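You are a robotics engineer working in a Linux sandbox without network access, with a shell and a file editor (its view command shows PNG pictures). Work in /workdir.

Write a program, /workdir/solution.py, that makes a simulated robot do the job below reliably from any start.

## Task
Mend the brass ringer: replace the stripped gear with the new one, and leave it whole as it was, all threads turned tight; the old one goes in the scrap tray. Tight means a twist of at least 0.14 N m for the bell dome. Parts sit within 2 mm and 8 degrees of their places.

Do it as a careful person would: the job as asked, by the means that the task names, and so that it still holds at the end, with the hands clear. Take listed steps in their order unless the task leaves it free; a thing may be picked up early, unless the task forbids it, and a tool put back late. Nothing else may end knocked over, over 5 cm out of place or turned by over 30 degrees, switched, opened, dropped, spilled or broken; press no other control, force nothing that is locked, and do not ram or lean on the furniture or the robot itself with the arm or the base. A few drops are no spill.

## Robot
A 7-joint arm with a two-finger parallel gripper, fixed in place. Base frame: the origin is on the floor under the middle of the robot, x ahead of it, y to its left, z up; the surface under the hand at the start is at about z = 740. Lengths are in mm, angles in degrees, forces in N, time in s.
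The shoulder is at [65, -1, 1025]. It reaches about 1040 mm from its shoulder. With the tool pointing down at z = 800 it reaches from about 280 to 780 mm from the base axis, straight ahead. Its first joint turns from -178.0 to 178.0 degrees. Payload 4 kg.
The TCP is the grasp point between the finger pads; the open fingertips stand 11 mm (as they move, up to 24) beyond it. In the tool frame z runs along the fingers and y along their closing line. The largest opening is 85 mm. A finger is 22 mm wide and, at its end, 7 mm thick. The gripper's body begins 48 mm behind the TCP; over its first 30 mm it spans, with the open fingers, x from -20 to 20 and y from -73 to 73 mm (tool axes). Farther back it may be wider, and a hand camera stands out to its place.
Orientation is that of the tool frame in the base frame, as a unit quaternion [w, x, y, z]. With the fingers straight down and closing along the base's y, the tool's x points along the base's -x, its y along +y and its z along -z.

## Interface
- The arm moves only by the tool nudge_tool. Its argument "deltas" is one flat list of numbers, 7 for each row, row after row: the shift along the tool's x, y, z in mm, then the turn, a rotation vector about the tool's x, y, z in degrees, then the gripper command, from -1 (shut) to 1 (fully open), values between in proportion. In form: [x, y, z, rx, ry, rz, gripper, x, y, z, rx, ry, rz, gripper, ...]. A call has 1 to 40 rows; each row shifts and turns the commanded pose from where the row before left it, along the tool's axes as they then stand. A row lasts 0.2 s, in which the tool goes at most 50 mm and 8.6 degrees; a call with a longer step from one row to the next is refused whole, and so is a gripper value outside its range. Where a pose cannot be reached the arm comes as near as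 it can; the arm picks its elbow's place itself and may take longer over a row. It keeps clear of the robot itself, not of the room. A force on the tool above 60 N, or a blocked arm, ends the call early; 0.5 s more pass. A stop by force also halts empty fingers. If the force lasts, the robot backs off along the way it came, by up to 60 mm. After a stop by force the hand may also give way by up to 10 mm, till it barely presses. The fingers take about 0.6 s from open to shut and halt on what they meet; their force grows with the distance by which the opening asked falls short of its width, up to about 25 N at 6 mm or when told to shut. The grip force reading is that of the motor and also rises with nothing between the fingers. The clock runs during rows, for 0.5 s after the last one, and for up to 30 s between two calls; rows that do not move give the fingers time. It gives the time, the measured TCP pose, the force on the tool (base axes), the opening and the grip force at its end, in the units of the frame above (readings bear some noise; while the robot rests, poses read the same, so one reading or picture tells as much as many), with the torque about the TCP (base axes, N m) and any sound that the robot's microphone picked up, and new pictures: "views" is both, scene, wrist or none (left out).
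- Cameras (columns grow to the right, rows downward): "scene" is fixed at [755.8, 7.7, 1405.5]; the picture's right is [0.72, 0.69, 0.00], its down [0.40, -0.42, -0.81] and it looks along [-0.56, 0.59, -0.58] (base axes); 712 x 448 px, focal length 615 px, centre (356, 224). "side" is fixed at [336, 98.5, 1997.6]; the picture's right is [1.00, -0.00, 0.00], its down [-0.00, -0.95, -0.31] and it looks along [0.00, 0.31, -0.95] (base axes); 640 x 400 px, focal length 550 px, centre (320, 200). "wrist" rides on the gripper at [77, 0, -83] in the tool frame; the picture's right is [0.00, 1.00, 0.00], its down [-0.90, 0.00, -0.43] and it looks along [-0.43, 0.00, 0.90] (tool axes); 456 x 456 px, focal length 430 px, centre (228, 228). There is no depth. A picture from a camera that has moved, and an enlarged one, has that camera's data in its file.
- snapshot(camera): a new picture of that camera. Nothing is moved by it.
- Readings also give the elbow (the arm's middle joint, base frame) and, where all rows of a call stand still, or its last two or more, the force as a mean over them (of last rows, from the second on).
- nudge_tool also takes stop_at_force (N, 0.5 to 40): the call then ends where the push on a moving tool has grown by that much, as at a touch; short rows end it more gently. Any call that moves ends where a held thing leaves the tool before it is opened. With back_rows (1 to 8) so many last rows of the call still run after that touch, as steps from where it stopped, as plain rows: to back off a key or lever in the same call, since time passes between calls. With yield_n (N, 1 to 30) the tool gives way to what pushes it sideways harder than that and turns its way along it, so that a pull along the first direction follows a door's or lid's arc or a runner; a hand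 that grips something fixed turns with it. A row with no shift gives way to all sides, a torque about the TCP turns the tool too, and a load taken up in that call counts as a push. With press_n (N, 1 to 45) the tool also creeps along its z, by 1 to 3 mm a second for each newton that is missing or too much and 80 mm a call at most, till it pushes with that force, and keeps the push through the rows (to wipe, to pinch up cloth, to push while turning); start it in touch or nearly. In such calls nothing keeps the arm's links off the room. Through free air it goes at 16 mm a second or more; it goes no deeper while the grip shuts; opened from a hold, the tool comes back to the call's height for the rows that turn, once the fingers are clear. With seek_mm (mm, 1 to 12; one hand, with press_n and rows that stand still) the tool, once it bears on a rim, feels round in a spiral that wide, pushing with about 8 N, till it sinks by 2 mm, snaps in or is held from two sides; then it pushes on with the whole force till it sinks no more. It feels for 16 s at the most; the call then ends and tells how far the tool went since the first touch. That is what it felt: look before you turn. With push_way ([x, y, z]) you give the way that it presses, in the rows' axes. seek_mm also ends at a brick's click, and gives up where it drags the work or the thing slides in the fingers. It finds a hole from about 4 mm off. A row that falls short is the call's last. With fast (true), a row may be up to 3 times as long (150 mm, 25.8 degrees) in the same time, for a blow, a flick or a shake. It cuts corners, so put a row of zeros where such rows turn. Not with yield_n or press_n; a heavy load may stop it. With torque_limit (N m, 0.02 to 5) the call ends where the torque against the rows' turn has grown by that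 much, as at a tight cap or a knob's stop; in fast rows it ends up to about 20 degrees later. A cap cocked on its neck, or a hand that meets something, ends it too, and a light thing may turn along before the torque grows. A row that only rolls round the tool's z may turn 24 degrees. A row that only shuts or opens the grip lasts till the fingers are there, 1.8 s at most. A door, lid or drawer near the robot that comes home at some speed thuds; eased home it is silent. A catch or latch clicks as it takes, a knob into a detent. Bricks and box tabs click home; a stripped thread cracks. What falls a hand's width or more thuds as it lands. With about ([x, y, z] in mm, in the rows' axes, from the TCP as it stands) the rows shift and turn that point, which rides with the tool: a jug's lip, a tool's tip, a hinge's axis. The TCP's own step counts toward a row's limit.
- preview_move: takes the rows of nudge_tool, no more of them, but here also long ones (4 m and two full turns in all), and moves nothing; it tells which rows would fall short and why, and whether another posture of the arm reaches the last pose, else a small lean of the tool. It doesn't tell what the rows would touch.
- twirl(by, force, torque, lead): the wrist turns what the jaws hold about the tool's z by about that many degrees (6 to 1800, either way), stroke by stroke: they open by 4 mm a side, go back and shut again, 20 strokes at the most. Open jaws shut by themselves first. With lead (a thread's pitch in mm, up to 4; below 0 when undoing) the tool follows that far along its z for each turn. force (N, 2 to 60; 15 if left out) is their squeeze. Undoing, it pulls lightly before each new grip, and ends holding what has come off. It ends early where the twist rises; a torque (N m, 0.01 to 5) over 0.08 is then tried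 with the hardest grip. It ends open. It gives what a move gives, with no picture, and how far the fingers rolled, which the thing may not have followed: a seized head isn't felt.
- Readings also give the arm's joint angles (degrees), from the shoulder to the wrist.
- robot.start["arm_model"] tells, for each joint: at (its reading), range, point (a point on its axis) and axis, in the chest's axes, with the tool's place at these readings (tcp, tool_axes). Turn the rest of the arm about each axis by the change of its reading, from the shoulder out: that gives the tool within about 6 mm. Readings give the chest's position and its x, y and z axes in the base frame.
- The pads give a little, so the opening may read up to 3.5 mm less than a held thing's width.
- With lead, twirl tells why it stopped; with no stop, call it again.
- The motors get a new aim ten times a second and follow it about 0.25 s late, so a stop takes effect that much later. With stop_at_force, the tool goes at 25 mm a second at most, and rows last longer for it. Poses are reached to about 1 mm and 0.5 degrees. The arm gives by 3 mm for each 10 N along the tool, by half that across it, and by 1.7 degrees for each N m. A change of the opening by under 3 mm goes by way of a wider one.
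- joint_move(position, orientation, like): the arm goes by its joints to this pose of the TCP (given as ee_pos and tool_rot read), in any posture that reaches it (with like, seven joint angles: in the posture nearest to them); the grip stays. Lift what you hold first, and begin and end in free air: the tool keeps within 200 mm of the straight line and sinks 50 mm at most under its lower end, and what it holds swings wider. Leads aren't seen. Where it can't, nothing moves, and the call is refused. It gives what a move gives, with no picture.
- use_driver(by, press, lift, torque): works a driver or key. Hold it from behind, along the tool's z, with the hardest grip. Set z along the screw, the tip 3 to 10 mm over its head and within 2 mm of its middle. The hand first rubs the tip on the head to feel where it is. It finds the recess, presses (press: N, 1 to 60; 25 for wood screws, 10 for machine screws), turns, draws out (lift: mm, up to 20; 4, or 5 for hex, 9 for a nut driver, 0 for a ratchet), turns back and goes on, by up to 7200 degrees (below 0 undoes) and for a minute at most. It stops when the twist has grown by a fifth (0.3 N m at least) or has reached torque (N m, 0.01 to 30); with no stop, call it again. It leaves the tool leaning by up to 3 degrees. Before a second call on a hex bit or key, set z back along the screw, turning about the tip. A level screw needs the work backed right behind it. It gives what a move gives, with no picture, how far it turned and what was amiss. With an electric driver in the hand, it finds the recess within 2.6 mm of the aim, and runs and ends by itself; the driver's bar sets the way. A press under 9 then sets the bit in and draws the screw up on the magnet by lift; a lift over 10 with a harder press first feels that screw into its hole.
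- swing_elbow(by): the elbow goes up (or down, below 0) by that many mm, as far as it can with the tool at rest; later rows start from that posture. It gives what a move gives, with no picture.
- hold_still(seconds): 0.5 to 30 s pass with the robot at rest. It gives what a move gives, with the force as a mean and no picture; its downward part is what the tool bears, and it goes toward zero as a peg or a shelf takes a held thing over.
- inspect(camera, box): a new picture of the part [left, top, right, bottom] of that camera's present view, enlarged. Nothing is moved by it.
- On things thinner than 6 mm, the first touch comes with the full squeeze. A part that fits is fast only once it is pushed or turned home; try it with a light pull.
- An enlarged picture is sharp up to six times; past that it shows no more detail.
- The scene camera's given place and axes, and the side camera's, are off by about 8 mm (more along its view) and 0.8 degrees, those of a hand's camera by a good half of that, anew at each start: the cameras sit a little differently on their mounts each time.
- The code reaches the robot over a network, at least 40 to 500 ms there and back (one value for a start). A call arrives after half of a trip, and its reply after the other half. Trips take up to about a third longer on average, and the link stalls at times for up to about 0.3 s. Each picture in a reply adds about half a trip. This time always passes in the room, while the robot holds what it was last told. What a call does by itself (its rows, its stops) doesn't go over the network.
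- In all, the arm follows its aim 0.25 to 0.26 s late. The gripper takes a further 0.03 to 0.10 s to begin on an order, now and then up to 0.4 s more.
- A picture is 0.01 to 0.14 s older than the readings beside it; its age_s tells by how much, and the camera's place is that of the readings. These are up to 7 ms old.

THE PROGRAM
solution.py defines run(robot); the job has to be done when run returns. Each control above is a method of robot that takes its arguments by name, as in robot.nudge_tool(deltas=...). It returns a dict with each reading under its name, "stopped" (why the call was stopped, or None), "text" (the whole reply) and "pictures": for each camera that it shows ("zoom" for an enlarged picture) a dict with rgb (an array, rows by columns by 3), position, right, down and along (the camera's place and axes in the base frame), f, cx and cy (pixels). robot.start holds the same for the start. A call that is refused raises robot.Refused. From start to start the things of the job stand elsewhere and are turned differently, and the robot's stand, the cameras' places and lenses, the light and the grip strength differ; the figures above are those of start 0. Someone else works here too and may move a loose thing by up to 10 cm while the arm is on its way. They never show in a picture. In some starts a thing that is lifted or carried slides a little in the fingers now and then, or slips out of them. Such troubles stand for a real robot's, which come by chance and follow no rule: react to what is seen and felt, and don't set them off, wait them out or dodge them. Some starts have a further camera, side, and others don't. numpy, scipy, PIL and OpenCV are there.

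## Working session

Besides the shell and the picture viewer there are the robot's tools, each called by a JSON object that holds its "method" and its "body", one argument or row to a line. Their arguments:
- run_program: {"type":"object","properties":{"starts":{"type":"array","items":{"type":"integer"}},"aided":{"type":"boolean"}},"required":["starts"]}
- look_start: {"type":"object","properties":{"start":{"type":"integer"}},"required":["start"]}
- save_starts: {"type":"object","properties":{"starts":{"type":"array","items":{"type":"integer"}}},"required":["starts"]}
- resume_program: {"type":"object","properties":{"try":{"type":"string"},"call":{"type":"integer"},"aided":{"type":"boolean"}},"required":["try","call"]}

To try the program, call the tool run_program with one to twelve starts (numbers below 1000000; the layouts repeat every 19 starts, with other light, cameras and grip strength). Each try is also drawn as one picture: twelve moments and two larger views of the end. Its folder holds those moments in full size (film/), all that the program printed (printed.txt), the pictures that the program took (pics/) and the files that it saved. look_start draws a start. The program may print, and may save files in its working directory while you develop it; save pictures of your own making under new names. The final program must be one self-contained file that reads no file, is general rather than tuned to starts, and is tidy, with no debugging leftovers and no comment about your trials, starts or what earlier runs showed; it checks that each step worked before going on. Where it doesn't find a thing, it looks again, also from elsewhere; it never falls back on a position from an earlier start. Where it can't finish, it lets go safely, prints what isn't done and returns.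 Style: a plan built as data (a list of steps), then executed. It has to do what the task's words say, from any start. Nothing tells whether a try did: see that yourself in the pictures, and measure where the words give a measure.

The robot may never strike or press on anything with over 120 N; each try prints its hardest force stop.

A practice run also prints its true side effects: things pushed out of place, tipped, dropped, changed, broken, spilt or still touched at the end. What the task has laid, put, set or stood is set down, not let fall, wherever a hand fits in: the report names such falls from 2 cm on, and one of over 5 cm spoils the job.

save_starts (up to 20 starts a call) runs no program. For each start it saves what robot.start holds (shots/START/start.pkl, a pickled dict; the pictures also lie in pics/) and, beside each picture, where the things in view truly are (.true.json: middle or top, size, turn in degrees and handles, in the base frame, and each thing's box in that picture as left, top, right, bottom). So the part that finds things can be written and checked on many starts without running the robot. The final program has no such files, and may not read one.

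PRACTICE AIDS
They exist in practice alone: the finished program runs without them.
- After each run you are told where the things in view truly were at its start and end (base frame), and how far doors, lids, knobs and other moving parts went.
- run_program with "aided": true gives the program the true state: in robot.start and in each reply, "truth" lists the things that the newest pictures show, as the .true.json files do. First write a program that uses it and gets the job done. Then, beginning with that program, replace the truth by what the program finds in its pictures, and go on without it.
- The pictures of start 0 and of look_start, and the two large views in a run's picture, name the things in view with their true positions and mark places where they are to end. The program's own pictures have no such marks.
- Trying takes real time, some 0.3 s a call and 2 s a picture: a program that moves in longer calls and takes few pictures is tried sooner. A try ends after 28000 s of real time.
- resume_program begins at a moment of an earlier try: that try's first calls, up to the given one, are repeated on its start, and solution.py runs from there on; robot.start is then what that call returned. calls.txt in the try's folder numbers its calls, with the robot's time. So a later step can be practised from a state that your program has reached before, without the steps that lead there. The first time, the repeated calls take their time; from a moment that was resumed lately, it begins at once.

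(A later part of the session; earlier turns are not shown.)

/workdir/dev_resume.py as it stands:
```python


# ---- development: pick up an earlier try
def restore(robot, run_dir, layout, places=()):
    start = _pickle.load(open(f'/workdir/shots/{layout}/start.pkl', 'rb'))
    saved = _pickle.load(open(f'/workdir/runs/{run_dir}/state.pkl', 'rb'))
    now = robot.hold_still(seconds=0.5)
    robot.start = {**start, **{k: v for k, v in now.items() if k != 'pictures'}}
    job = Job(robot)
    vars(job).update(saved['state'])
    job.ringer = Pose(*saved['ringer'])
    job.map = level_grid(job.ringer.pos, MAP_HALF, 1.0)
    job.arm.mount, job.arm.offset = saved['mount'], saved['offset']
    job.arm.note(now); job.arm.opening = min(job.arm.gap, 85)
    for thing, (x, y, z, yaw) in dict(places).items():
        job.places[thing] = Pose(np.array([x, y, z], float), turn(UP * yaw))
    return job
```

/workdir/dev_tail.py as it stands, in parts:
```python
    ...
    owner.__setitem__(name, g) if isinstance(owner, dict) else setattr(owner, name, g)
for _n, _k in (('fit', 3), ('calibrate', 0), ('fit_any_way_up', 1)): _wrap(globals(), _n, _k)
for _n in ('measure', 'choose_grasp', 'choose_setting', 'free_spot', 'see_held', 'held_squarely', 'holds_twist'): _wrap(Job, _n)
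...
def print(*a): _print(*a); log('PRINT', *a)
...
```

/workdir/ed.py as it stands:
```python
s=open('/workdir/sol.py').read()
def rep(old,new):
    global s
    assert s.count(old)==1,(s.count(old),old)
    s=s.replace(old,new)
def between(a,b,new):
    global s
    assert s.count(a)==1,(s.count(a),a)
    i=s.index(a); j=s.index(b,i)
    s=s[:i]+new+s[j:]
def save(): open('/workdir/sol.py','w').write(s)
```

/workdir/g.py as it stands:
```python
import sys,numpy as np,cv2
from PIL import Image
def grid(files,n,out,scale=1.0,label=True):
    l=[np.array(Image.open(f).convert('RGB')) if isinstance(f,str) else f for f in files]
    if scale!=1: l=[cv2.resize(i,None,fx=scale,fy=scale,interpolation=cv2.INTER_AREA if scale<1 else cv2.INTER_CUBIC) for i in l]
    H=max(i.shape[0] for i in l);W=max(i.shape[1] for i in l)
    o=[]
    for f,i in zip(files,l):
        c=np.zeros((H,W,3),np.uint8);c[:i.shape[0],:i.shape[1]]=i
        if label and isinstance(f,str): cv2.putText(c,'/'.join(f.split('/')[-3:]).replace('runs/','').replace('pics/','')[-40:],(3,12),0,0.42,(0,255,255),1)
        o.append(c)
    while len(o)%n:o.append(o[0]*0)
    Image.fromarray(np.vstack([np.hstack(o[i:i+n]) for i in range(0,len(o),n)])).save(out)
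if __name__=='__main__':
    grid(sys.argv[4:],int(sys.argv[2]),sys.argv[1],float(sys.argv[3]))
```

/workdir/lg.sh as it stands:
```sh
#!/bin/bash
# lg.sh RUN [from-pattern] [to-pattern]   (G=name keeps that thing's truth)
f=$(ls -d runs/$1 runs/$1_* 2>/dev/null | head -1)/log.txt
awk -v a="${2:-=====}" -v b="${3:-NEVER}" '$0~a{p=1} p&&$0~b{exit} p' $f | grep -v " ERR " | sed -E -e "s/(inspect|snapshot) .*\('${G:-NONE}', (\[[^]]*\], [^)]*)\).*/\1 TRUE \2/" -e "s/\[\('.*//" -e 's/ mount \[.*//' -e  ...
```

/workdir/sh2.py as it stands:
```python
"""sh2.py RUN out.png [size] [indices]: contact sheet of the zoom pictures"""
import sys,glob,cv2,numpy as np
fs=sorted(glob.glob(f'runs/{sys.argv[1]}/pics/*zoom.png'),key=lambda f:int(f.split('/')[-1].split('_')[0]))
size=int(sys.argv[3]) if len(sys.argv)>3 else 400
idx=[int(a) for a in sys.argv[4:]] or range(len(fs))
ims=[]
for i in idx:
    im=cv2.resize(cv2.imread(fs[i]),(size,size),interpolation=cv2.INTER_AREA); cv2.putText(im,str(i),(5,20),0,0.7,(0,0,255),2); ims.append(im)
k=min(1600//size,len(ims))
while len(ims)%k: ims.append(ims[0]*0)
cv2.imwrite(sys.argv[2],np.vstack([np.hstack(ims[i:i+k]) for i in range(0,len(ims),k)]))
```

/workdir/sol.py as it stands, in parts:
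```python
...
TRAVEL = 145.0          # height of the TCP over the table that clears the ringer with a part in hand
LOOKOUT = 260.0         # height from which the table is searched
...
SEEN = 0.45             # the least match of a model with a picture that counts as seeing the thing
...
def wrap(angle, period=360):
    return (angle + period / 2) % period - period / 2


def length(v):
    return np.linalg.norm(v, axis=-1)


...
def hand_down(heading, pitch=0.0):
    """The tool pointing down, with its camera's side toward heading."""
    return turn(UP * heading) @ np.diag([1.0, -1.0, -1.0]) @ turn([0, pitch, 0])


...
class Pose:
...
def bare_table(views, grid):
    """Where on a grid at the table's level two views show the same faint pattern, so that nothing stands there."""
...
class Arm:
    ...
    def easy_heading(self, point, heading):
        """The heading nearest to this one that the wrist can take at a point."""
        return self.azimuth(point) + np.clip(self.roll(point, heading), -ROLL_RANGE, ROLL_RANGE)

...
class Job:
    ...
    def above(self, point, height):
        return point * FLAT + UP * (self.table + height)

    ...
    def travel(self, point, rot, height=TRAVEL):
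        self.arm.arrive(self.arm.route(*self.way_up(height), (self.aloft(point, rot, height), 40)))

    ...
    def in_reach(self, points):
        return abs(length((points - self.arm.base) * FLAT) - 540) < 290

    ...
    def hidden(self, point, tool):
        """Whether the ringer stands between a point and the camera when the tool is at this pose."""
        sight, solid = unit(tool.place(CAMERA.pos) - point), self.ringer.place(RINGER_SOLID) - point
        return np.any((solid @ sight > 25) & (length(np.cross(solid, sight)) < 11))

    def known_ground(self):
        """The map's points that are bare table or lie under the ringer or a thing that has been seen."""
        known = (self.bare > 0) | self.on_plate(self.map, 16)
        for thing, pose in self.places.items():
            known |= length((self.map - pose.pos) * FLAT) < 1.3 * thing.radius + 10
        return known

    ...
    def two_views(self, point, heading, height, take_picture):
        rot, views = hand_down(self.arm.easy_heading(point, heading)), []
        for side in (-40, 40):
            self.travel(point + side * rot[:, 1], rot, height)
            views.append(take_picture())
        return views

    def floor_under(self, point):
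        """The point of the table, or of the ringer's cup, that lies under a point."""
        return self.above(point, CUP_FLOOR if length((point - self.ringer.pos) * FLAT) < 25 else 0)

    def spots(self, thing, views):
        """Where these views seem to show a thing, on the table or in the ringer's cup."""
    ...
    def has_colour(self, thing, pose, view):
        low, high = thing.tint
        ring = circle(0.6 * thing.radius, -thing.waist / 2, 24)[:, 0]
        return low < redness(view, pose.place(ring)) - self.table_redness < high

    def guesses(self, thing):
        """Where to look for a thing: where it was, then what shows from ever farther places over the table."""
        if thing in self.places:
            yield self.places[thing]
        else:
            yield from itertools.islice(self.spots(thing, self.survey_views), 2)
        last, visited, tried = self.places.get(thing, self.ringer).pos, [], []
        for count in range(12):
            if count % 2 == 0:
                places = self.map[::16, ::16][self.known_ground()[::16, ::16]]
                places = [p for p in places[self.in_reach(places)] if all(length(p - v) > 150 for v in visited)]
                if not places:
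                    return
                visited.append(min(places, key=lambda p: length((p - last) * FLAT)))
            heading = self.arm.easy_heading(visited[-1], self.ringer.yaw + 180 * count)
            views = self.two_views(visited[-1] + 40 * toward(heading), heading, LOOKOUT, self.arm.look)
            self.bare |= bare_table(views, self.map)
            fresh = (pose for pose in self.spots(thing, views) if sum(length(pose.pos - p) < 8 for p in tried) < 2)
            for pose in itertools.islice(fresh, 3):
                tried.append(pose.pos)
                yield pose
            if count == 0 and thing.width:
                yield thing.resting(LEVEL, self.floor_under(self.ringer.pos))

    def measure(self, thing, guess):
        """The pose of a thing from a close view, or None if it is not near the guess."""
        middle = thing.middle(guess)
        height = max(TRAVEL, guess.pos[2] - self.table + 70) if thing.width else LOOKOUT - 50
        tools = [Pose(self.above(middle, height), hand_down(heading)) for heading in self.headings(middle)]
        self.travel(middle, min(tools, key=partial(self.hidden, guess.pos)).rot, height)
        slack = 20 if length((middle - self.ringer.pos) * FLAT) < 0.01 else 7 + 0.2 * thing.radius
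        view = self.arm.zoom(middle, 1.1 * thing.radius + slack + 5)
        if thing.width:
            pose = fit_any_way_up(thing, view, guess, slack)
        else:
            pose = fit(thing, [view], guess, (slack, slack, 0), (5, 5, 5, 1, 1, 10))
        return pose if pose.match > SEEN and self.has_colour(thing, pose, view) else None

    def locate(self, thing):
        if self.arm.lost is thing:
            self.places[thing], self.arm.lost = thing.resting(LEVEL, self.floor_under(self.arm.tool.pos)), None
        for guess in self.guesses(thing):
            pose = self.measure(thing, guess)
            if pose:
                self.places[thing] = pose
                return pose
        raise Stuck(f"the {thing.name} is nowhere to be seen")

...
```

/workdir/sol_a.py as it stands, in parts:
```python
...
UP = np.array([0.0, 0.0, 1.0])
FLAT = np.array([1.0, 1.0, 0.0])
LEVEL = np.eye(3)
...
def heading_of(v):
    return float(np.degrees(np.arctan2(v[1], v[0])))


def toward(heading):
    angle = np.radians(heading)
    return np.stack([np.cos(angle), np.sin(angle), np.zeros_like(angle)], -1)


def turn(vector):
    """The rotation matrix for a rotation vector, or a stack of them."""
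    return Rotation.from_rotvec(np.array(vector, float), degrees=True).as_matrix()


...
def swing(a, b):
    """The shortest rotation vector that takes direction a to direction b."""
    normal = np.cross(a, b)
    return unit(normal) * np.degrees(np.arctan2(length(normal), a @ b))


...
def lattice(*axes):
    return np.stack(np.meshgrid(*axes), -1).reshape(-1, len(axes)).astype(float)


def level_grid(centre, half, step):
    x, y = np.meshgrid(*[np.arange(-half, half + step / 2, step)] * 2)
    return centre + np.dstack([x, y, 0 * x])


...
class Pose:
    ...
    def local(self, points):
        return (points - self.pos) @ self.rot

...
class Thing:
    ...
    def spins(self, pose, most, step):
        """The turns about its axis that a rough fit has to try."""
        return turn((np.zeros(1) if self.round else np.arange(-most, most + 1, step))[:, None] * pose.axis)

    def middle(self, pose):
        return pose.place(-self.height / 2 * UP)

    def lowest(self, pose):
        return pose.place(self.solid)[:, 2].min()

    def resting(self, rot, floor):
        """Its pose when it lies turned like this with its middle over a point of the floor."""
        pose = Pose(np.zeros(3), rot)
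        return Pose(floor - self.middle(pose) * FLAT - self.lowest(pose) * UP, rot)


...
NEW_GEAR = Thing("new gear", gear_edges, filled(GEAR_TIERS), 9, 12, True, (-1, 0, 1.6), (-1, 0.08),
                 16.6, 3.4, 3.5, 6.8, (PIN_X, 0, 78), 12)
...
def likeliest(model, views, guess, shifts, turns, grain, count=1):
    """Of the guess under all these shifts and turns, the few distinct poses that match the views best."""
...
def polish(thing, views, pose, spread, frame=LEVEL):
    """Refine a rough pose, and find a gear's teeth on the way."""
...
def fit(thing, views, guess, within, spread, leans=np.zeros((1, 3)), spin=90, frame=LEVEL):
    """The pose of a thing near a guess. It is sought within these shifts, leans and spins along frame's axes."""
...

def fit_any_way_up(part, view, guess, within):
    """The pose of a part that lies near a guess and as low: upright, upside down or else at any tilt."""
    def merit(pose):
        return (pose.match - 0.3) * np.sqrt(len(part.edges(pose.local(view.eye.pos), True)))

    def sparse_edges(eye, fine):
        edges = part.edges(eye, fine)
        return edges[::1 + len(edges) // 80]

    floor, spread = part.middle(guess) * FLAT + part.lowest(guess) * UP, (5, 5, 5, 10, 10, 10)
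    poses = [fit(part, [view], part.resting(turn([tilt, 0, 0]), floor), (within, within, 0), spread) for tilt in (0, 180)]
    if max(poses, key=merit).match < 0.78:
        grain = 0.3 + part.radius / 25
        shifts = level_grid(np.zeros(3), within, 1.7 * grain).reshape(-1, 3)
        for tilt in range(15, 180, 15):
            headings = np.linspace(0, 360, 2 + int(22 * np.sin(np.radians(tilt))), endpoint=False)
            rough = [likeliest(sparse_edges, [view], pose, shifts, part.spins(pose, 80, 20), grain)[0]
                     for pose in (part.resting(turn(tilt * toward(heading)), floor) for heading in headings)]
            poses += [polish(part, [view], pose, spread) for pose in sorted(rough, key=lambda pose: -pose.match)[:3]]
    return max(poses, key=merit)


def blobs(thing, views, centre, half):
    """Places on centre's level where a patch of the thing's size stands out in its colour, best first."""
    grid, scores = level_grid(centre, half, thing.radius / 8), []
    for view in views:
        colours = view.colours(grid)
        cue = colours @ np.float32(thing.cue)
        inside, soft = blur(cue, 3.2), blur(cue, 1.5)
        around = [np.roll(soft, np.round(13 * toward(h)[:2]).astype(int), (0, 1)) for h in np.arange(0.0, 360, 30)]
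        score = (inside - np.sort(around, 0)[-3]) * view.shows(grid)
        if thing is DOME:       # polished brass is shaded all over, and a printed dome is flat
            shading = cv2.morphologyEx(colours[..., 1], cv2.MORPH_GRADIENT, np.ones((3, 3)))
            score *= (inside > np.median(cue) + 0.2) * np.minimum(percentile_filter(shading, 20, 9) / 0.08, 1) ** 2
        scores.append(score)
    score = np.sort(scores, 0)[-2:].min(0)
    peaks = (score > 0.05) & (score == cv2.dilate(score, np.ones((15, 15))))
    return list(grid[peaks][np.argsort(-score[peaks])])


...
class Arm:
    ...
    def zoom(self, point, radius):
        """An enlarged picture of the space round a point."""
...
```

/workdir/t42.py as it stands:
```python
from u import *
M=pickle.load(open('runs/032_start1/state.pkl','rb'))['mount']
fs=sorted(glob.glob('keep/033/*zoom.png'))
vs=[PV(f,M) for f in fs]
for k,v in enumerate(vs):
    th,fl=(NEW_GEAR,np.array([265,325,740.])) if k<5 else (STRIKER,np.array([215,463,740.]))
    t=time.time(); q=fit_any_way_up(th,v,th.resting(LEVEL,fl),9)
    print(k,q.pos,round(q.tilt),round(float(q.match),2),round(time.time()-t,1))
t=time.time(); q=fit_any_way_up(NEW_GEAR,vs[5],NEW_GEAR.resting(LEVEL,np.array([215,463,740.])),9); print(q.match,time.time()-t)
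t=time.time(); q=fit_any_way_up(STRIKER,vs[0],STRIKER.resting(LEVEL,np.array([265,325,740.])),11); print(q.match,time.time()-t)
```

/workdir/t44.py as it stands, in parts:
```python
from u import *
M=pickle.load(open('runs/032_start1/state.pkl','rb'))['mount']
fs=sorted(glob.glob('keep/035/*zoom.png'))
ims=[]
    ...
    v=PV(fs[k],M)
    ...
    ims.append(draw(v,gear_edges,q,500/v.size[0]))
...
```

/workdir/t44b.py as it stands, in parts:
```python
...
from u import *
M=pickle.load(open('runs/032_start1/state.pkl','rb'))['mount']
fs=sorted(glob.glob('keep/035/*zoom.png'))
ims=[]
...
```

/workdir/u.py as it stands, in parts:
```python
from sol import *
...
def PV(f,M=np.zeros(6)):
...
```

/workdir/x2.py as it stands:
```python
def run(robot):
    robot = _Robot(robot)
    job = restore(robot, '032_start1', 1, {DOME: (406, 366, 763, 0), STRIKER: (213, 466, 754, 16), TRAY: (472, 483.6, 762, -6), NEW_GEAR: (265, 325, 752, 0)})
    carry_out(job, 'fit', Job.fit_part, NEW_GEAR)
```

```bash
cd /workdir && cat > t47.py <<'E'
from u import *
import sol_a
M=pickle.load(open('runs/032_start1/state.pkl','rb'))['mount']
fs=sorted(glob.glob('keep/035/*zoom.png'))
part=NEW_GEAR
for k,fl in ((3,(178,375,740)),(5,(183,374,740))):
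    v=PV(fs[k],M); floor=np.array(fl,float)
    q=sol_a.fit_any_way_up(sol_a.NEW_GEAR,v,sol_a.NEW_GEAR.resting(LEVEL,floor),9)
    print('ref',part.middle(q),q.tilt,heading_of(q.axis))
    for n in (80,1000):
      def sparse(eye,fine):
        e=part.edges(eye,fine); return e[::1+len(e)//n]
      grain=0.3+part.radius/25
      shifts=level_grid(np.zeros(3),9,1.7*grain).reshape(-1,3)
      out=[]
      for tilt in (75,90,105):
        for h in np.linspace(0,360,2+int(22*np.sin(np.radians(tilt))),endpoint=False):
            p=part.resting(turn(tilt*toward(h)),floor)
            r=likeliest(sparse,[v],p,shifts,part.spins(p,80,20),grain)[0]
            out.append((round(float(r.match),2),tilt,round(heading_of(r.axis)),part.middle(r).round(1),r))
      out.sort(key=lambda o:-o[0])
      for o in out[:7]:
          p=polish(part,[v],o[4],(5,5,5,10,10,10)); print('  ',n,o[:4],'->',round(p.match,2),round(p.tilt),round(heading_of(p.axis)),part.middle(p).round(1))
E
python t47.py
```

```text
ref [179.37 378.34 748.68] 90.04986956178269 -28.346037830738844
   80 (0.53, 75, 67, array([181.3, 380.6, 749. ])) -> 0.14 75 66 [181.3 380.8 748.3]
   80 (0.45, 90, 60, array([180.2, 380.6, 748.9])) -> 0.12 90 61 [180.6 380.4 748.6]
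   80 (0.43, 90, -30, array([182.5, 380.6, 749. ])) -> 0.2 88 -27 [181.8 380.  748.8]
   80 (0.43, 90, -120, array([182.5, 382.8, 749. ])) -> 0.14 90 -119 [182.  382.7 747.9]
   80 (0.42, 75, 82, array([182.5, 382.8, 748.9])) -> 0.12 74 82 [183.  382.8 748.6]
   80 (0.42, 90, -15, array([181.3, 381.7, 749. ])) -> 0.19 93 -19 [180.7 381.8 748.1]
   80 (0.42, 105, -27, array([180.2, 381.7, 750.2])) -> 0.24 103 -26 [179.6 381.8 748. ]
   1000 (0.44, 75, 67, array([181.3, 380.6, 749. ])) -> 0.14 75 66 [181.3 380.8 748.3]
   1000 (0.43, 90, -30, array([179.1, 378.3, 749. ])) -> 0.51 90 -28 [179.4 378.4 748.7]
   1000 (0.39, 105, -27, array([180.2, 381.7, 750.2])) -> 0.24 103 -26 [179.6 381.8 748. ]
   1000 (0.38, 90, 60, array([181.3, 381.7, 748.9])) -> 0.09 89 59 [181.7 381.4 749.9]
   1000 (0.37, 105, 67, array([180.2, 379.5, 750.2])) -> 0.09 104 63 [179.8 379.5 749.6]
   1000 (0.35, 75, 51, array([181.3, 380.6, 748.9])) -> 0.13 72 51 [180.9 381.  747.2]
   1000 (0.35, 75, 82, array([181.3, 380.6, 748.9])) -> 0.15 76 84 [181.  380.3 749.8]
ref [179.24 378.54 748.62] 89.95300658275495 -28.12082607247057
   80 (0.47, 75, 67, array([180.7, 378.5, 749. ])) -> 0.15 76 68 [180.4 378.6 748.4]
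   80 (0.46, 90, -120, array([181.9, 383. , 749. ])) -> 0.1 90 -121 [182.1 382.8 747.7]
   80 (0.43, 75, -121, array([176.2, 376.2, 748.9])) -> 0.15 78 -119 [176.3 376.7 751.1]
   80 (0.43, 90, -30, array([180.7, 377.3, 749. ])) -> 0.22 90 -29 [180.9 377.8 749.1]
   80 (0.43, 105, -27, array([177.4, 377.3, 750.2])) -> 0.26 102 -27 [177.3 377.2 750.3]
   80 (0.43, 105, -137, array([183. , 383. , 750.2])) -> 0.11 102 -138 [182.7 382.4 749.1]
   80 (0.42, 75, 82, array([181.9, 383. , 748.9])) -> 0.06 75 83 [181.5 383.1 749.6]
   1000 (0.41, 90, -30, array([180.7, 377.3, 749. ])) -> 0.22 90 -29 [180.9 377.8 749.1]
   1000 (0.39, 75, 67, array([179.6, 381.8, 749. ])) -> 0.08 74 68 [179.4 381.6 749.3]
   1000 (0.38, 105, -27, array([179.6, 383. , 750.2])) -> 0.23 105 -29 [178.9 382.4 749.1]
   1000 (0.37, 75, 145, array([184.1, 379.6, 748.9])) -> 0.2 77 144 [183.  379.3 748. ]
   1000 (0.37, 105, 67, array([179.6, 379.6, 750.2])) -> 0.18 101 68 [179.7 379.6 749.6]
   1000 (0.36, 75, -121, array([176.2, 376.2, 748.9])) -> 0.15 78 -119 [176.3 376.7 751.1]
   1000 (0.35, 90, 90, array([178.5, 376.2, 749. ])) -> 0.08 93 90 [179.1 376.3 749.5]
```

```bash
cd /workdir && python - <<'E'
from ed import *
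between('def fit_any_way_up(','def blobs(','''def fit_any_way_up(part, view, guess, within):
    """The pose of a part that lies near a guess and as low: upright, upside down or else at any tilt."""
    def merit(pose):
        return (pose.match - 0.3) * np.sqrt(len(part.edges(pose.local(view.eye.pos), True)))

    floor, spread = part.middle(guess) * FLAT + part.lowest(guess) * UP, (5, 5, 5, 10, 10, 10)
    poses = [fit(part, [view], part.resting(turn([tilt, 0, 0]), floor), (within, within, 0), spread) for tilt in (0, 180)]
    if max(poses, key=merit).match < 0.78:
        grain = 0.3 + part.radius / 25
        shifts = level_grid(np.zeros(3), within, 1.7 * grain).reshape(-1, 3)
        tilted = [part.resting(turn(tilt * toward(heading)), floor) for tilt in range(15, 180, 15)
                  for heading in np.linspace(0, 360, 2 + int(22 * np.sin(np.radians(tilt))), endpoint=False)]
        rough = [likeliest(part.edges, [view], pose, shifts, part.spins(pose, 80, 20), grain)[0] for pose in tilted]
        leans = lattice([-5, 0, 5], [-5, 0, 5], [0])
        for pose in sorted(rough, key=lambda pose: -pose.match)[:12]:
            frame = turn(swing(UP, pose.axis))
            poses.append(fit(part, [view], pose, (4, 4, 0), spread, leans @ frame.T, 12))
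    return max(poses, key=merit)


''')
save()
E
python t44.py; python t42.py | tail -2
```

```text
3 [182.09 379.89 749.23] 31 0.14 5.0
5 [179.37 378.9  748.88] 30 0.16 4.5
4 [337.12 454.81 815.67] 114 0.33 11.7
6 [295.36 463.18 814.74] 69 0.2 4.5
8 [203.23 553.41 748.24] 47 0.08 3.9
10 [202.12 562.35 747.62] 48 0.09 4.6
0.14599004647693378 4.467719554901123
0.1845434297138581 12.527940034866333
```

```bash
cd /workdir && cat > t47.py <<'E'
from u import *
import sol_a
M=pickle.load(open('runs/032_start1/state.pkl','rb'))['mount']
fs=sorted(glob.glob('keep/035/*zoom.png'))
part=NEW_GEAR
for k,fl in ((3,(178,375,740)),(5,(183,374,740))):
    v=PV(fs[k],M); floor=np.array(fl,float)
    q=sol_a.fit_any_way_up(sol_a.NEW_GEAR,v,sol_a.NEW_GEAR.resting(LEVEL,floor),9)
    print('ref',part.middle(q),q.tilt,heading_of(q.axis))
    for grain in (0.66,0.45,0.33):
      t=time.time()
      shifts=level_grid(np.zeros(3),9,1.7*grain).reshape(-1,3)
      tilted = [part.resting(turn(tilt * toward(heading)), floor) for tilt in range(15, 180, 15)
                  for heading in np.linspace(0, 360, 2 + int(22 * np.sin(np.radians(tilt))), endpoint=False)]
      rough = [likeliest(part.edges, [v], pose, shifts, part.spins(pose, 80, 20), grain)[0] for pose in tilted]
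      print('grain',grain,time.time()-t)
      rough.sort(key=lambda p:-p.match)
      for r in rough[:8]:
          print('  ',round(float(r.match),2),round(r.tilt),round(heading_of(r.axis)),part.middle(r).round(1),len(part.edges(r.local(v.eye.pos),False)))
E
python t47.py
```

```text
ref [179.37 378.34 748.68] 90.04986956178269 -28.346037830738844
grain 0.66 1.9761934280395508
   0.56 45 58 [181.3 380.6 747.9] 64
   0.54 30 60 [181.3 380.6 747.7] 64
   0.53 30 30 [181.3 382.8 747.7] 64
   0.52 45 37 [180.2 381.7 747.8] 64
   0.5 15 64 [183.6 382.8 747.1] 64
   0.5 30 90 [182.5 380.6 747.8] 64
   0.48 45 79 [181.3 379.5 747.9] 196
   0.47 60 30 [179.1 381.7 748.3] 195
grain 0.45 4.695641279220581
   0.51 45 79 [181.2 379.8 747.9] 196
   0.5 30 -60 [179.7 383.6 747.7] 64
   0.48 30 90 [181.2 379.  747.8] 64
   0.47 30 60 [179.7 378.2 747.7] 64
   0.46 15 64 [178.9 377.5 747.1] 64
   0.46 90 -30 [181.2 381.3 749. ] 167
   0.46 45 58 [180.5 379.8 747.9] 64
   0.46 15 -141 [182.8 382.8 747.1] 64
grain 0.33 8.960105419158936
   0.48 90 -30 [179.1 377.8 749. ] 168
   0.48 45 79 [181.3 378.9 747.9] 196
   0.48 30 90 [182.5 380.  747.8] 64
   0.46 30 60 [180.8 380.6 747.7] 64
   0.45 75 67 [180.8 378.3 749. ] 167
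   0.45 15 64 [180.2 380.  747.1] 64
   0.45 105 -27 [179.1 381.7 750.2] 163
   0.44 60 -124 [182.5 382.3 748.3] 162
ref [179.24 378.54 748.62] 89.95300658275495 -28.12082607247057
grain 0.66 2.085891008377075
   0.5 45 58 [180.7 380.7 747.9] 64
   0.5 45 16 [179.6 383.  747.9] 64
   0.5 30 90 [181.9 380.7 747.8] 64
   0.49 30 60 [183.  381.8 747.7] 64
   0.48 45 79 [181.9 379.6 747.9] 195
   0.47 30 30 [181.9 383.  747.7] 64
   0.47 45 37 [179.6 380.7 747.8] 64
   0.46 15 167 [184.1 383.  747.1] 64
grain 0.45 4.334831714630127
   0.5 30 60 [182.4 382.6 747.7] 64
   0.49 45 58 [180.9 381.1 747.9] 64
   0.49 45 79 [180.9 378.8 747.9] 195
   0.49 30 90 [182.4 380.3 747.8] 64
   0.48 135 -111 [180.9 381.8 750.6] 88
   0.47 15 64 [183.2 383.4 747.1] 64
   0.47 30 -60 [179.4 383.4 747.7] 64
   0.46 120 64 [181.6 381.1 750.8] 189
grain 0.33 8.468209505081177
   0.54 90 -30 [179.  378.5 749. ] 164
   0.46 30 90 [182.4 380.1 747.8] 64
   0.45 30 60 [179.6 378.5 747.7] 64
   0.44 45 79 [181.3 379.  747.9] 195
   0.44 30 -30 [178.5 383.  747.7] 64
   0.43 75 67 [180.7 378.5 749. ] 164
   0.43 15 64 [180.2 380.1 747.1] 64
   0.43 60 -124 [182.4 382.4 748.3] 165
```

```bash
cd /workdir && python - <<'E'
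from ed import *
between('def fit_any_way_up(','def blobs(','''def tilted_fits(part, view, floor, within, tilt, spread):
    """The likeliest few poses of a part that lies at about this tilt near a point of the floor."""
    def search(pose, half, turns, grain):
        shifts = level_grid(np.zeros(3), half, 1.7 * grain).reshape(-1, 3)
        return likeliest(part.edges, [view], pose, shifts, turns, grain)[0]

    grain = 0.3 + part.radius / 25
    headings = np.linspace(0, 360, 2 + int(22 * np.sin(np.radians(tilt))), endpoint=False)
    poses = [part.resting(turn(tilt * toward(heading)), floor) for heading in headings]
    poses = [search(pose, within, part.spins(pose, 80, 20), grain) for pose in poses]
    for pose in sorted(poses, key=lambda pose: -pose.match)[:3]:
        leans = turn(lattice([-5, 0, 5], [-5, 0, 5], [0]) @ pose.rot.T)
        turns = (leans[:, None] @ part.spins(pose, 7, 7)).reshape(-1, 3, 3)
        yield polish(part, [view], search(pose, 4.5, turns, grain / 2), spread)


def fit_any_way_up(part, view, guess, within):
    """The pose of a part that lies near a guess and as low: upright, upside down or else at any tilt."""
    def merit(pose):
        return (pose.match - 0.3) * np.sqrt(len(part.edges(pose.local(view.eye.pos), True)))

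    floor, spread = part.middle(guess) * FLAT + part.lowest(guess) * UP, (5, 5, 5, 10, 10, 10)
    poses = [fit(part, [view], part.resting(turn([tilt, 0, 0]), floor), (within, within, 0), spread) for tilt in (0, 180)]
    if max(poses, key=merit).match < 0.78:
        for tilt in range(15, 180, 15):
            poses += tilted_fits(part, view, floor, within, tilt, spread)
    return max(poses, key=merit)


''')
save()
E
python t44.py; python t42.py | tail -2
```

```text
3 [178.56 378.56 749.17] 97 0.34 7.3
5 [179.22 378.44 748.75] 90 0.49 7.2
4 [336.54 452.22 812.95] 112 0.32 15.3
6 [290.89 465.72 816.36] 111 0.15 6.5
8 [196.11 564.98 748.66] 90 0.26 6.0
10 [203.43 554.06 747.48] 46 0.09 7.8
0.17362178934254388 5.89047384262085
0.19365693764276115 15.90693736076355
```

```bash
cd /workdir && python - <<'E'
from ed import *
between('def tilted_fits(','def blobs(','''def lying_fits(part, views, floor, within, tilt):
    """The likeliest few poses of a part that lies at about this tilt near a point of the floor."""
    def search(pose, half, turns, grain):
        return likeliest(part.edges, views, pose, level_grid(0 * UP, half, 1.7 * grain).reshape(-1, 3), turns, grain)[0]

    def closer(pose, half):
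        leans = turn(lattice([-5, 0, 5], [-5, 0, 5], [0]) @ pose.rot.T)
        turns = (leans[:, None] @ part.spins(pose, 7, 7)).reshape(-1, 3, 3)
        return polish(part, views, search(pose, half, turns, grain / 2), spread)

    spread, grain = (5, 5, 5, 10, 10, 10), 0.3 + part.radius / 25
    if tilt % 180 == 0:
        return [fit(part, views, part.resting(turn([tilt, 0, 0]), floor), (within, within, 0), spread)]
    headings = np.linspace(0, 360, 2 + int(22 * np.sin(np.radians(tilt))), endpoint=False)
    poses = [part.resting(turn(tilt * toward(heading)), floor) for heading in headings]
    poses = [search(pose, within, part.spins(pose, 80, 20), grain) for pose in poses]
    poses = [closer(pose, 4.5) for pose in sorted(poses, key=lambda pose: -pose.match)[:3]]
    return poses + [closer(max(poses, key=lambda pose: pose.match), 1.5)]


def fit_lying(part, views, guess, within, tilts):
    """The pose of a part that lies near a guess and as low, at about one of these tilts."""
    def merit(pose):
        return (pose.match - 0.15) * np.sqrt(sum(len(part.edges(pose.local(view.eye.pos), True)) for view in views))

    floor = part.middle(guess) * FLAT + part.lowest(guess) * UP
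    return max((pose for tilt in tilts for pose in lying_fits(part, views, floor, within, tilt)), key=merit)


''')
between('    def measure(self','    def locate(self','''    def close_views(self, thing, guess, slack):
        """Enlarged pictures of the space round a guess, each from a side that the ringer leaves open."""
        middle = thing.middle(guess)
        height = max(TRAVEL, guess.pos[2] - self.table + 70) if thing.width else LOOKOUT - 50
        headings = list(self.headings(middle))
        while True:
            best = min(headings, key=lambda h: self.hidden(guess.pos, Pose(self.above(middle, height), hand_down(h))))
            self.travel(middle, hand_down(best), height)
            yield self.arm.zoom(middle, 1.1 * thing.radius + slack + 5)
            headings = [h for h in headings if abs(wrap(h - best)) > 70]

    def measure(self, thing, guess, slack):
        """The pose of a thing from close by, or None if it is not within this distance of the guess."""
        more_views = self.close_views(thing, guess, slack)
        views, least = [next(more_views)], SEEN
        if thing.width:
            pose = fit_lying(thing, views, guess, slack, (0, 180))
            if pose.match < 0.75:
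                views, least = views + [next(more_views)], 0.8 * SEEN
                pose = fit_lying(thing, views, guess, slack, range(0, 181, 15))
        else:
            pose = fit(thing, views, guess, (slack, slack, 0), (5, 5, 5, 1, 1, 10))
        return pose if pose.match > least and self.has_colour(thing, pose, views[0]) else None

''')
between('    def guesses(self','    def close_views(self','''    def guesses(self, thing):
        """Where to look for a thing, and how widely: where it was, then what shows from ever farther places."""
        slack = 7 + 0.2 * thing.radius
        if thing in self.places:
            yield self.places[thing], slack if self.places[thing].tilt < 20 else 25
        else:
            yield from ((pose, slack) for pose in itertools.islice(self.spots(thing, self.survey_views), 2))
        last, visited, tried = self.places.get(thing, self.ringer).pos, [], []
        for count in range(12):
            if count % 2 == 0:
                places = self.map[::16, ::16][self.known_ground()[::16, ::16]]
                places = [p for p in places[self.in_reach(places)] if all(length(p - v) > 150 for v in visited)]
                if not places:
                    return
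                visited.append(min(places, key=lambda p: length((p - last) * FLAT)))
            heading = self.arm.easy_heading(visited[-1], self.ringer.yaw + 180 * count)
            views = self.two_views(visited[-1] + 40 * toward(heading), heading, LOOKOUT, self.arm.look)
            self.bare |= bare_table(views, self.map)
            fresh = (pose for pose in self.spots(thing, views) if sum(length(pose.pos - p) < 12 for p in tried) < 2)
            for pose in itertools.islice(fresh, 3):
                tried.append(pose.pos)
                yield pose, slack
            if count == 0 and thing.width:
                yield thing.resting(LEVEL, self.floor_under(self.ringer.pos)), 20

''')
rep('''        for guess in self.guesses(thing):
            pose = self.measure(thing, guess)
''','''        for guess, slack in self.guesses(thing):
            pose = self.measure(thing, guess, slack)
''')
save()
E
sed -i "s/('fit_any_way_up', 1)/('fit_lying', 1)/" dev_tail.py
cat > t44.py <<'E'
from u import *
M=pickle.load(open('runs/032_start1/state.pkl','rb'))['mount']
fs=sorted(glob.glob('keep/035/*zoom.png'))
for ks,fl in (((3,),(178,375,740)),((3,5),(183,374,740)),((8,10),(195,557,740))):
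    v=[PV(fs[k],M) for k in ks]
    t=time.time(); q=fit_lying(NEW_GEAR,v,NEW_GEAR.resting(LEVEL,np.array(fl,float)),9,range(0,181,15))
    print(ks,NEW_GEAR.middle(q),round(q.tilt),round(float(q.match),2),round(time.time()-t,1))
E
python t44.py; cat sol.py dev_tail.py dev_resume.py x2.py > solution.py
```

```text
(3,) [179.39 378.37 748.71] 90 0.51 7.6
(3, 5) [180.08 378.36 751.22] 90 0.44 13.7
(8, 10) [204.94 560.56 753.75] 93 0.11 14.1
```

{"method": "resume_program", "body": {
  "try": "032_start1",
  "call": 115,
  "aided": true
}}

```text
start 1: the program ran to its end; ended at 513 s after 82 calls; force stops 0; side effects: none; picture: runs/036_start1/film.png
truly, at the start (base frame, mm): new gear middle [297.0, 423.0, 747.0], turned 2.0 degrees; bell dome middle [330.0, 468.0, 826.0], turned 0.0 degrees; scrap tray top [475.0, 483.0, 744.0], turned -6.0 degrees
truly, at the end (base frame, mm): new gear middle [346.0, 468.0, 812.0], turned 87.0 degrees; bell striker middle [213.0, 466.0, 747.0], turned 16.0 degrees; bell dome middle [406.0, 366.0, 752.0], turned 18.0 degrees; stripped gear middle [473.0, 484.0, 750.0], turned -60.0 degrees; scrap tray top [475.0, 483.0, 744.0], turned -6.0 degrees; leaflet middle [330.0, 644.0, 873.0], turned 0.0 degrees; scrap tray middle [475.0, 483.0, 754.0], turned -6.0 degrees; swarf magnet middle [695.0, 403.0, 751.0], turned 0.0 degrees; brush wheel middle [734.0, 488.0, 765.0], turned 0.0 degrees; wiper pad middle [760.0, 393.0, 754.0], turned 0.0 degrees
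```

```bash
cd /workdir && G="new gear" W=150 ./lg.sh 036 | grep -v "^  #.* nudge" | head -80; python sh2.py 036_start1 v/a.png 320
```

```text
===== fit 1
  #3 inspect TRUE [267.0, 327.0, 746.0], 180, -15.0
fit new gear  <[265. 325. 752.] tilt 0.0 to 0 x 0.0> -> <[267.31 327.45 748.33] tilt 0.5 to 160 x -8.1 m 0.81> 0.3s
fit new gear  <[265. 325. 740.] tilt 0.0 to -90 x 0.0> -> <[267.24 327.43 741.07] tilt 179.8 to -60 x -8.2 m 0.96> 0.3s
fit_lying new gear -> <[267.24 327.43 741.07] tilt 179.8 to -60 x -8.2 m 0.96> 0.5s
measure  new gear -> <[267.24 327.43 741.07] tilt 179.8 to -60 x -8.2 m 0.96> 
choose_grasp  new gear -> <[259.86 334.96 766.36] tilt 129.8 to -45 x -45.3> 
  #8 inspect TRUE [267.0, 327.0, 746.0], 180, -15.0
fit new gear  <[267.24 327.43 741.07] tilt 179.8 to -60 x -8.2 m 0.96> -> <[267.33 326.97 740.86] tilt 179.8 to -61 x -8.3 m 0.95> 0.3s
held_squarely  new gear -> False 
free_spot  new gear -> [155.89 384.88 740.18] 
choose_setting  new gear -> <[173.78 380.16 766.52] tilt 145.0 to 165 x -14.8> 
  #16 inspect TRUE [182.0, 379.0, 748.0], 90, 67.0
fit new gear  <[155.79 385.34 756.36] tilt 0.0 to 0 x 0.0> -> <[180.2  383.84 756.87] tilt 2.2 to -103 x -12.6 m 0.11> 0.3s
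fit new gear  <[155.79 385.34 744.36] tilt 0.0 to -90 x 0.0> -> <[178.07 381.31 743.77] tilt 177.4 to -178 x 8.4 m 0.11> 0.3s
fit_lying new gear -> <[180.2  383.84 756.87] tilt 2.2 to -103 x -12.6 m 0.11> 0.6s
  #18 inspect TRUE [182.0, 379.0, 748.0], 90, 67.0
fit new gear  <[155.79 385.34 756.36] tilt 0.0 to 0 x 0.0> -> <[179.6  383.57 755.37] tilt 1.2 to -68 x -10.6 m 0.10> 0.4s
fit new gear  <[155.79 385.34 744.36] tilt 0.0 to -90 x 0.0> -> <[180.19 386.89 744.29] tilt 177.2 to 123 x -9.6 m 0.07> 0.4s
fit_lying new gear -> <[177.74 385.8  753.99] tilt 70.4 to 148 x 29.5 m 0.14> 40.9s
measure  new gear -> None 
  #20 snapshot TRUE [182.0, 379.0, 748.0], 90, 67.0
  #22 snapshot TRUE [182.0, 379.0, 748.0], 90, 67.0
  #24 inspect TRUE [182.0, 379.0, 748.0], 90, 67.0
fit new gear  <[180.51 376.88 752.18] tilt 0.0 to 0 x 0.0> -> <[181.04 379.54 752.06] tilt 0.9 to -67 x 8.4 m 0.11> 0.2s
fit new gear  <[180.51 376.88 740.18] tilt 0.0 to -90 x 0.0> -> <[182.58 382.28 738.81] tilt 177.5 to -84 x 4.3 m 0.11> 0.3s
fit_lying new gear -> <[181.04 379.54 752.06] tilt 0.9 to -67 x 8.4 m 0.11> 0.5s
  #26 inspect TRUE [182.0, 379.0, 748.0], 90, 67.0
fit new gear  <[180.51 376.88 752.18] tilt 0.0 to 0 x 0.0> -> <[184.25 384.73 752.37] tilt 4.3 to -138 x 1.5 m 0.09> 0.5s
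fit new gear  <[180.51 376.88 740.18] tilt 0.0 to -90 x 0.0> -> <[183.18 382.11 739.04] tilt 176.5 to -55 x 2.8 m 0.09> 0.4s
fit_lying new gear -> <[186.84 376.77 747.64] tilt 90.0 to -23 x 67.3 m 0.45> 16.3s
measure  new gear -> <[186.84 376.77 747.64] tilt 90.0 to -23 x 67.3 m 0.45> 
choose_grasp  new gear -> <[188.4  382.98 771.26] tilt 146.8 to -178 x -31.1> 
  #31 inspect TRUE [182.0, 379.0, 748.0], 90, 67.0
fit new gear  <[186.84 376.77 747.64] tilt 90.0 to -23 x 67.3 m 0.45> -> <[186.09 377.29 747.56] tilt 90.0 to -22 x 67.6 m 0.67> 0.3s
held_squarely  new gear -> False 
free_spot  new gear -> [155.89 384.88 740.18] 
choose_setting  new gear -> <[140.8  399.95 765.25] tilt 135.0 to -45 x -44.8> 
  #39 inspect TRUE [148.0, 385.0, 747.0], 56, 98.0
fit new gear  <[156.56 383.75 759.01] tilt 0.0 to 0 x 0.0> -> <[152.97 384.97 757.38] tilt 1.2 to 85 x 13.7 m 0.11> 0.3s
fit new gear  <[156.56 383.75 747.01] tilt 0.0 to -90 x 0.0> -> <[149.37 388.43 746.86] tilt 176.3 to -157 x -12.2 m 0.08> 0.4s
fit_lying new gear -> <[152.97 384.97 757.38] tilt 1.2 to 85 x 13.7 m 0.11> 0.7s
  #41 inspect TRUE [148.0, 385.0, 747.0], 56, 98.0
fit new gear  <[156.56 383.75 759.01] tilt 0.0 to 0 x 0.0> -> <[148.8  386.35 757.36] tilt 0.2 to -12 x 9.5 m 0.11> 0.4s
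fit new gear  <[156.56 383.75 747.01] tilt 0.0 to -90 x 0.0> -> <[150.64 386.63 747.35] tilt 176.9 to 24 x 7.5 m 0.06> 0.4s
fit_lying new gear -> <[149.81 384.87 757.07] tilt 77.3 to -83 x 1.9 m 0.15> 14.5s
measure  new gear -> None 
  #43 snapshot TRUE [148.0, 385.0, 747.0], 56, 98.0
  #45 snapshot TRUE [148.0, 385.0, 747.0], 56, 98.0
  #47 inspect TRUE [148.0, 385.0, 747.0], 56, 98.0
fit new gear  <[146.76 382.5  752.18] tilt 0.0 to 0 x 0.0> -> <[151.06 384.77 752.24] tilt 1.1 to 40 x -14.8 m 0.12> 0.3s
fit new gear  <[146.76 382.5  740.18] tilt 0.0 to -90 x 0.0> -> <[147.52 388.4  739.09] tilt 177.2 to -9 x 3.0 m 0.09> 0.3s
fit_lying new gear -> <[151.06 384.77 752.24] tilt 1.1 to 40 x -14.8 m 0.12> 0.6s
  #49 inspect TRUE [148.0, 385.0, 747.0], 56, 98.0
fit new gear  <[146.76 382.5  752.18] tilt 0.0 to 0 x 0.0> -> <[147.14 386.67 751.39] tilt 4.0 to 92 x 10.7 m 0.09> 0.4s
fit new gear  <[146.76 382.5  740.18] tilt 0.0 to -90 x 0.0> -> <[148.23 381.4  739.11] tilt 177.7 to -52 x -7.1 m 0.05> 0.3s
fit_lying new gear -> <[142.79 384.45 750.07] tilt 55.4 to -171 x -2.9 m 0.39> 14.6s
measure  new gear -> <[142.79 384.45 750.07] tilt 55.4 to -171 x -2.9 m 0.39> 
choose_grasp  new gear -> <[139.2  383.9  766.74] tilt 154.6 to 9 x 8.7> 
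  #54 inspect TRUE [148.0, 385.0, 747.0], 56, 98.0
fit new gear  <[142.79 384.45 750.07] tilt 55.4 to -171 x -2.9 m 0.39> -> <[143.36 384.73 750.09] tilt 55.4 to -172 x -6.0 m 0.46> 0.3s
held_squarely  new gear -> False 
free_spot  new gear -> [155.89 384.88 740.18] 
choose_setting  new gear -> <[167.69 384.94 766.86] tilt 150.0 to -180 x 0.2> 
  #63 inspect TRUE [158.0, 385.0, 746.0], 0, 87.0
fit new gear  <[156.76 385.11 754.45] tilt 0.0 to 0 x 0.0> -> <[157.42 385.32 753.01] tilt 0.3 to 157 x -10.3 m 0.98> 0.3s
fit new gear  <[156.76 385.11 742.45] tilt 0.0 to -90 x 0.0> -> <[157.31 385.29 745.68] tilt 179.8 to -94 x -10.3 m 0.55> 0.3s
fit_lying new gear -> <[157.42 385.32 753.01] tilt 0.3 to 157 x -10.3 m 0.98> 0.5s
measure  new gear -> <[157.42 385.32 753.01] tilt 0.3 to 157 x -10.3 m 0.98> 
choose_grasp  new gear -> <[157.44 385.31 770.66] tilt 0.0 to 0 x 0.2> 
  #68 inspect TRUE [158.0, 385.0, 746.0], 0, 87.0
fit new gear  <[157.42 385.32 753.01] tilt 0.3 to 157 x -10.3 m 0.98> -> <[157.61 385.74 752.77] tilt 0.3 to 157 x -10.4 m 0.97> 0.3s
held_squarely  new gear -> True 
  #72 inspect TRUE [346.0, 467.0, 847.0], 2, 87.0
fit new gear  <[345.58 467.53 853.77] tilt 0.5 to -168 x -10.4> -> <[345.81 467.74 853.7 ] tilt 0.3 to -160 x -25.3 m 0.60> 0.3s
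see_held  -> <[345.81 467.74 853.7 ] tilt 0.3 to -160 x -25.3> 
held_squarely  new gear -> True 
  #74 inspect TRUE [344.0, 469.0, 828.0], 2, 87.0
fit new gear  <[343.55 469.64 834.6 ] tilt 0.4 to -165 x -25.3> -> <[343.87 469.5  834.52] tilt 0.3 to -157 x -40.0 m 0.64> 0.3s
see_held  -> <[343.87 469.5  834.52] tilt 0.3 to -157 x -40.0> 
```

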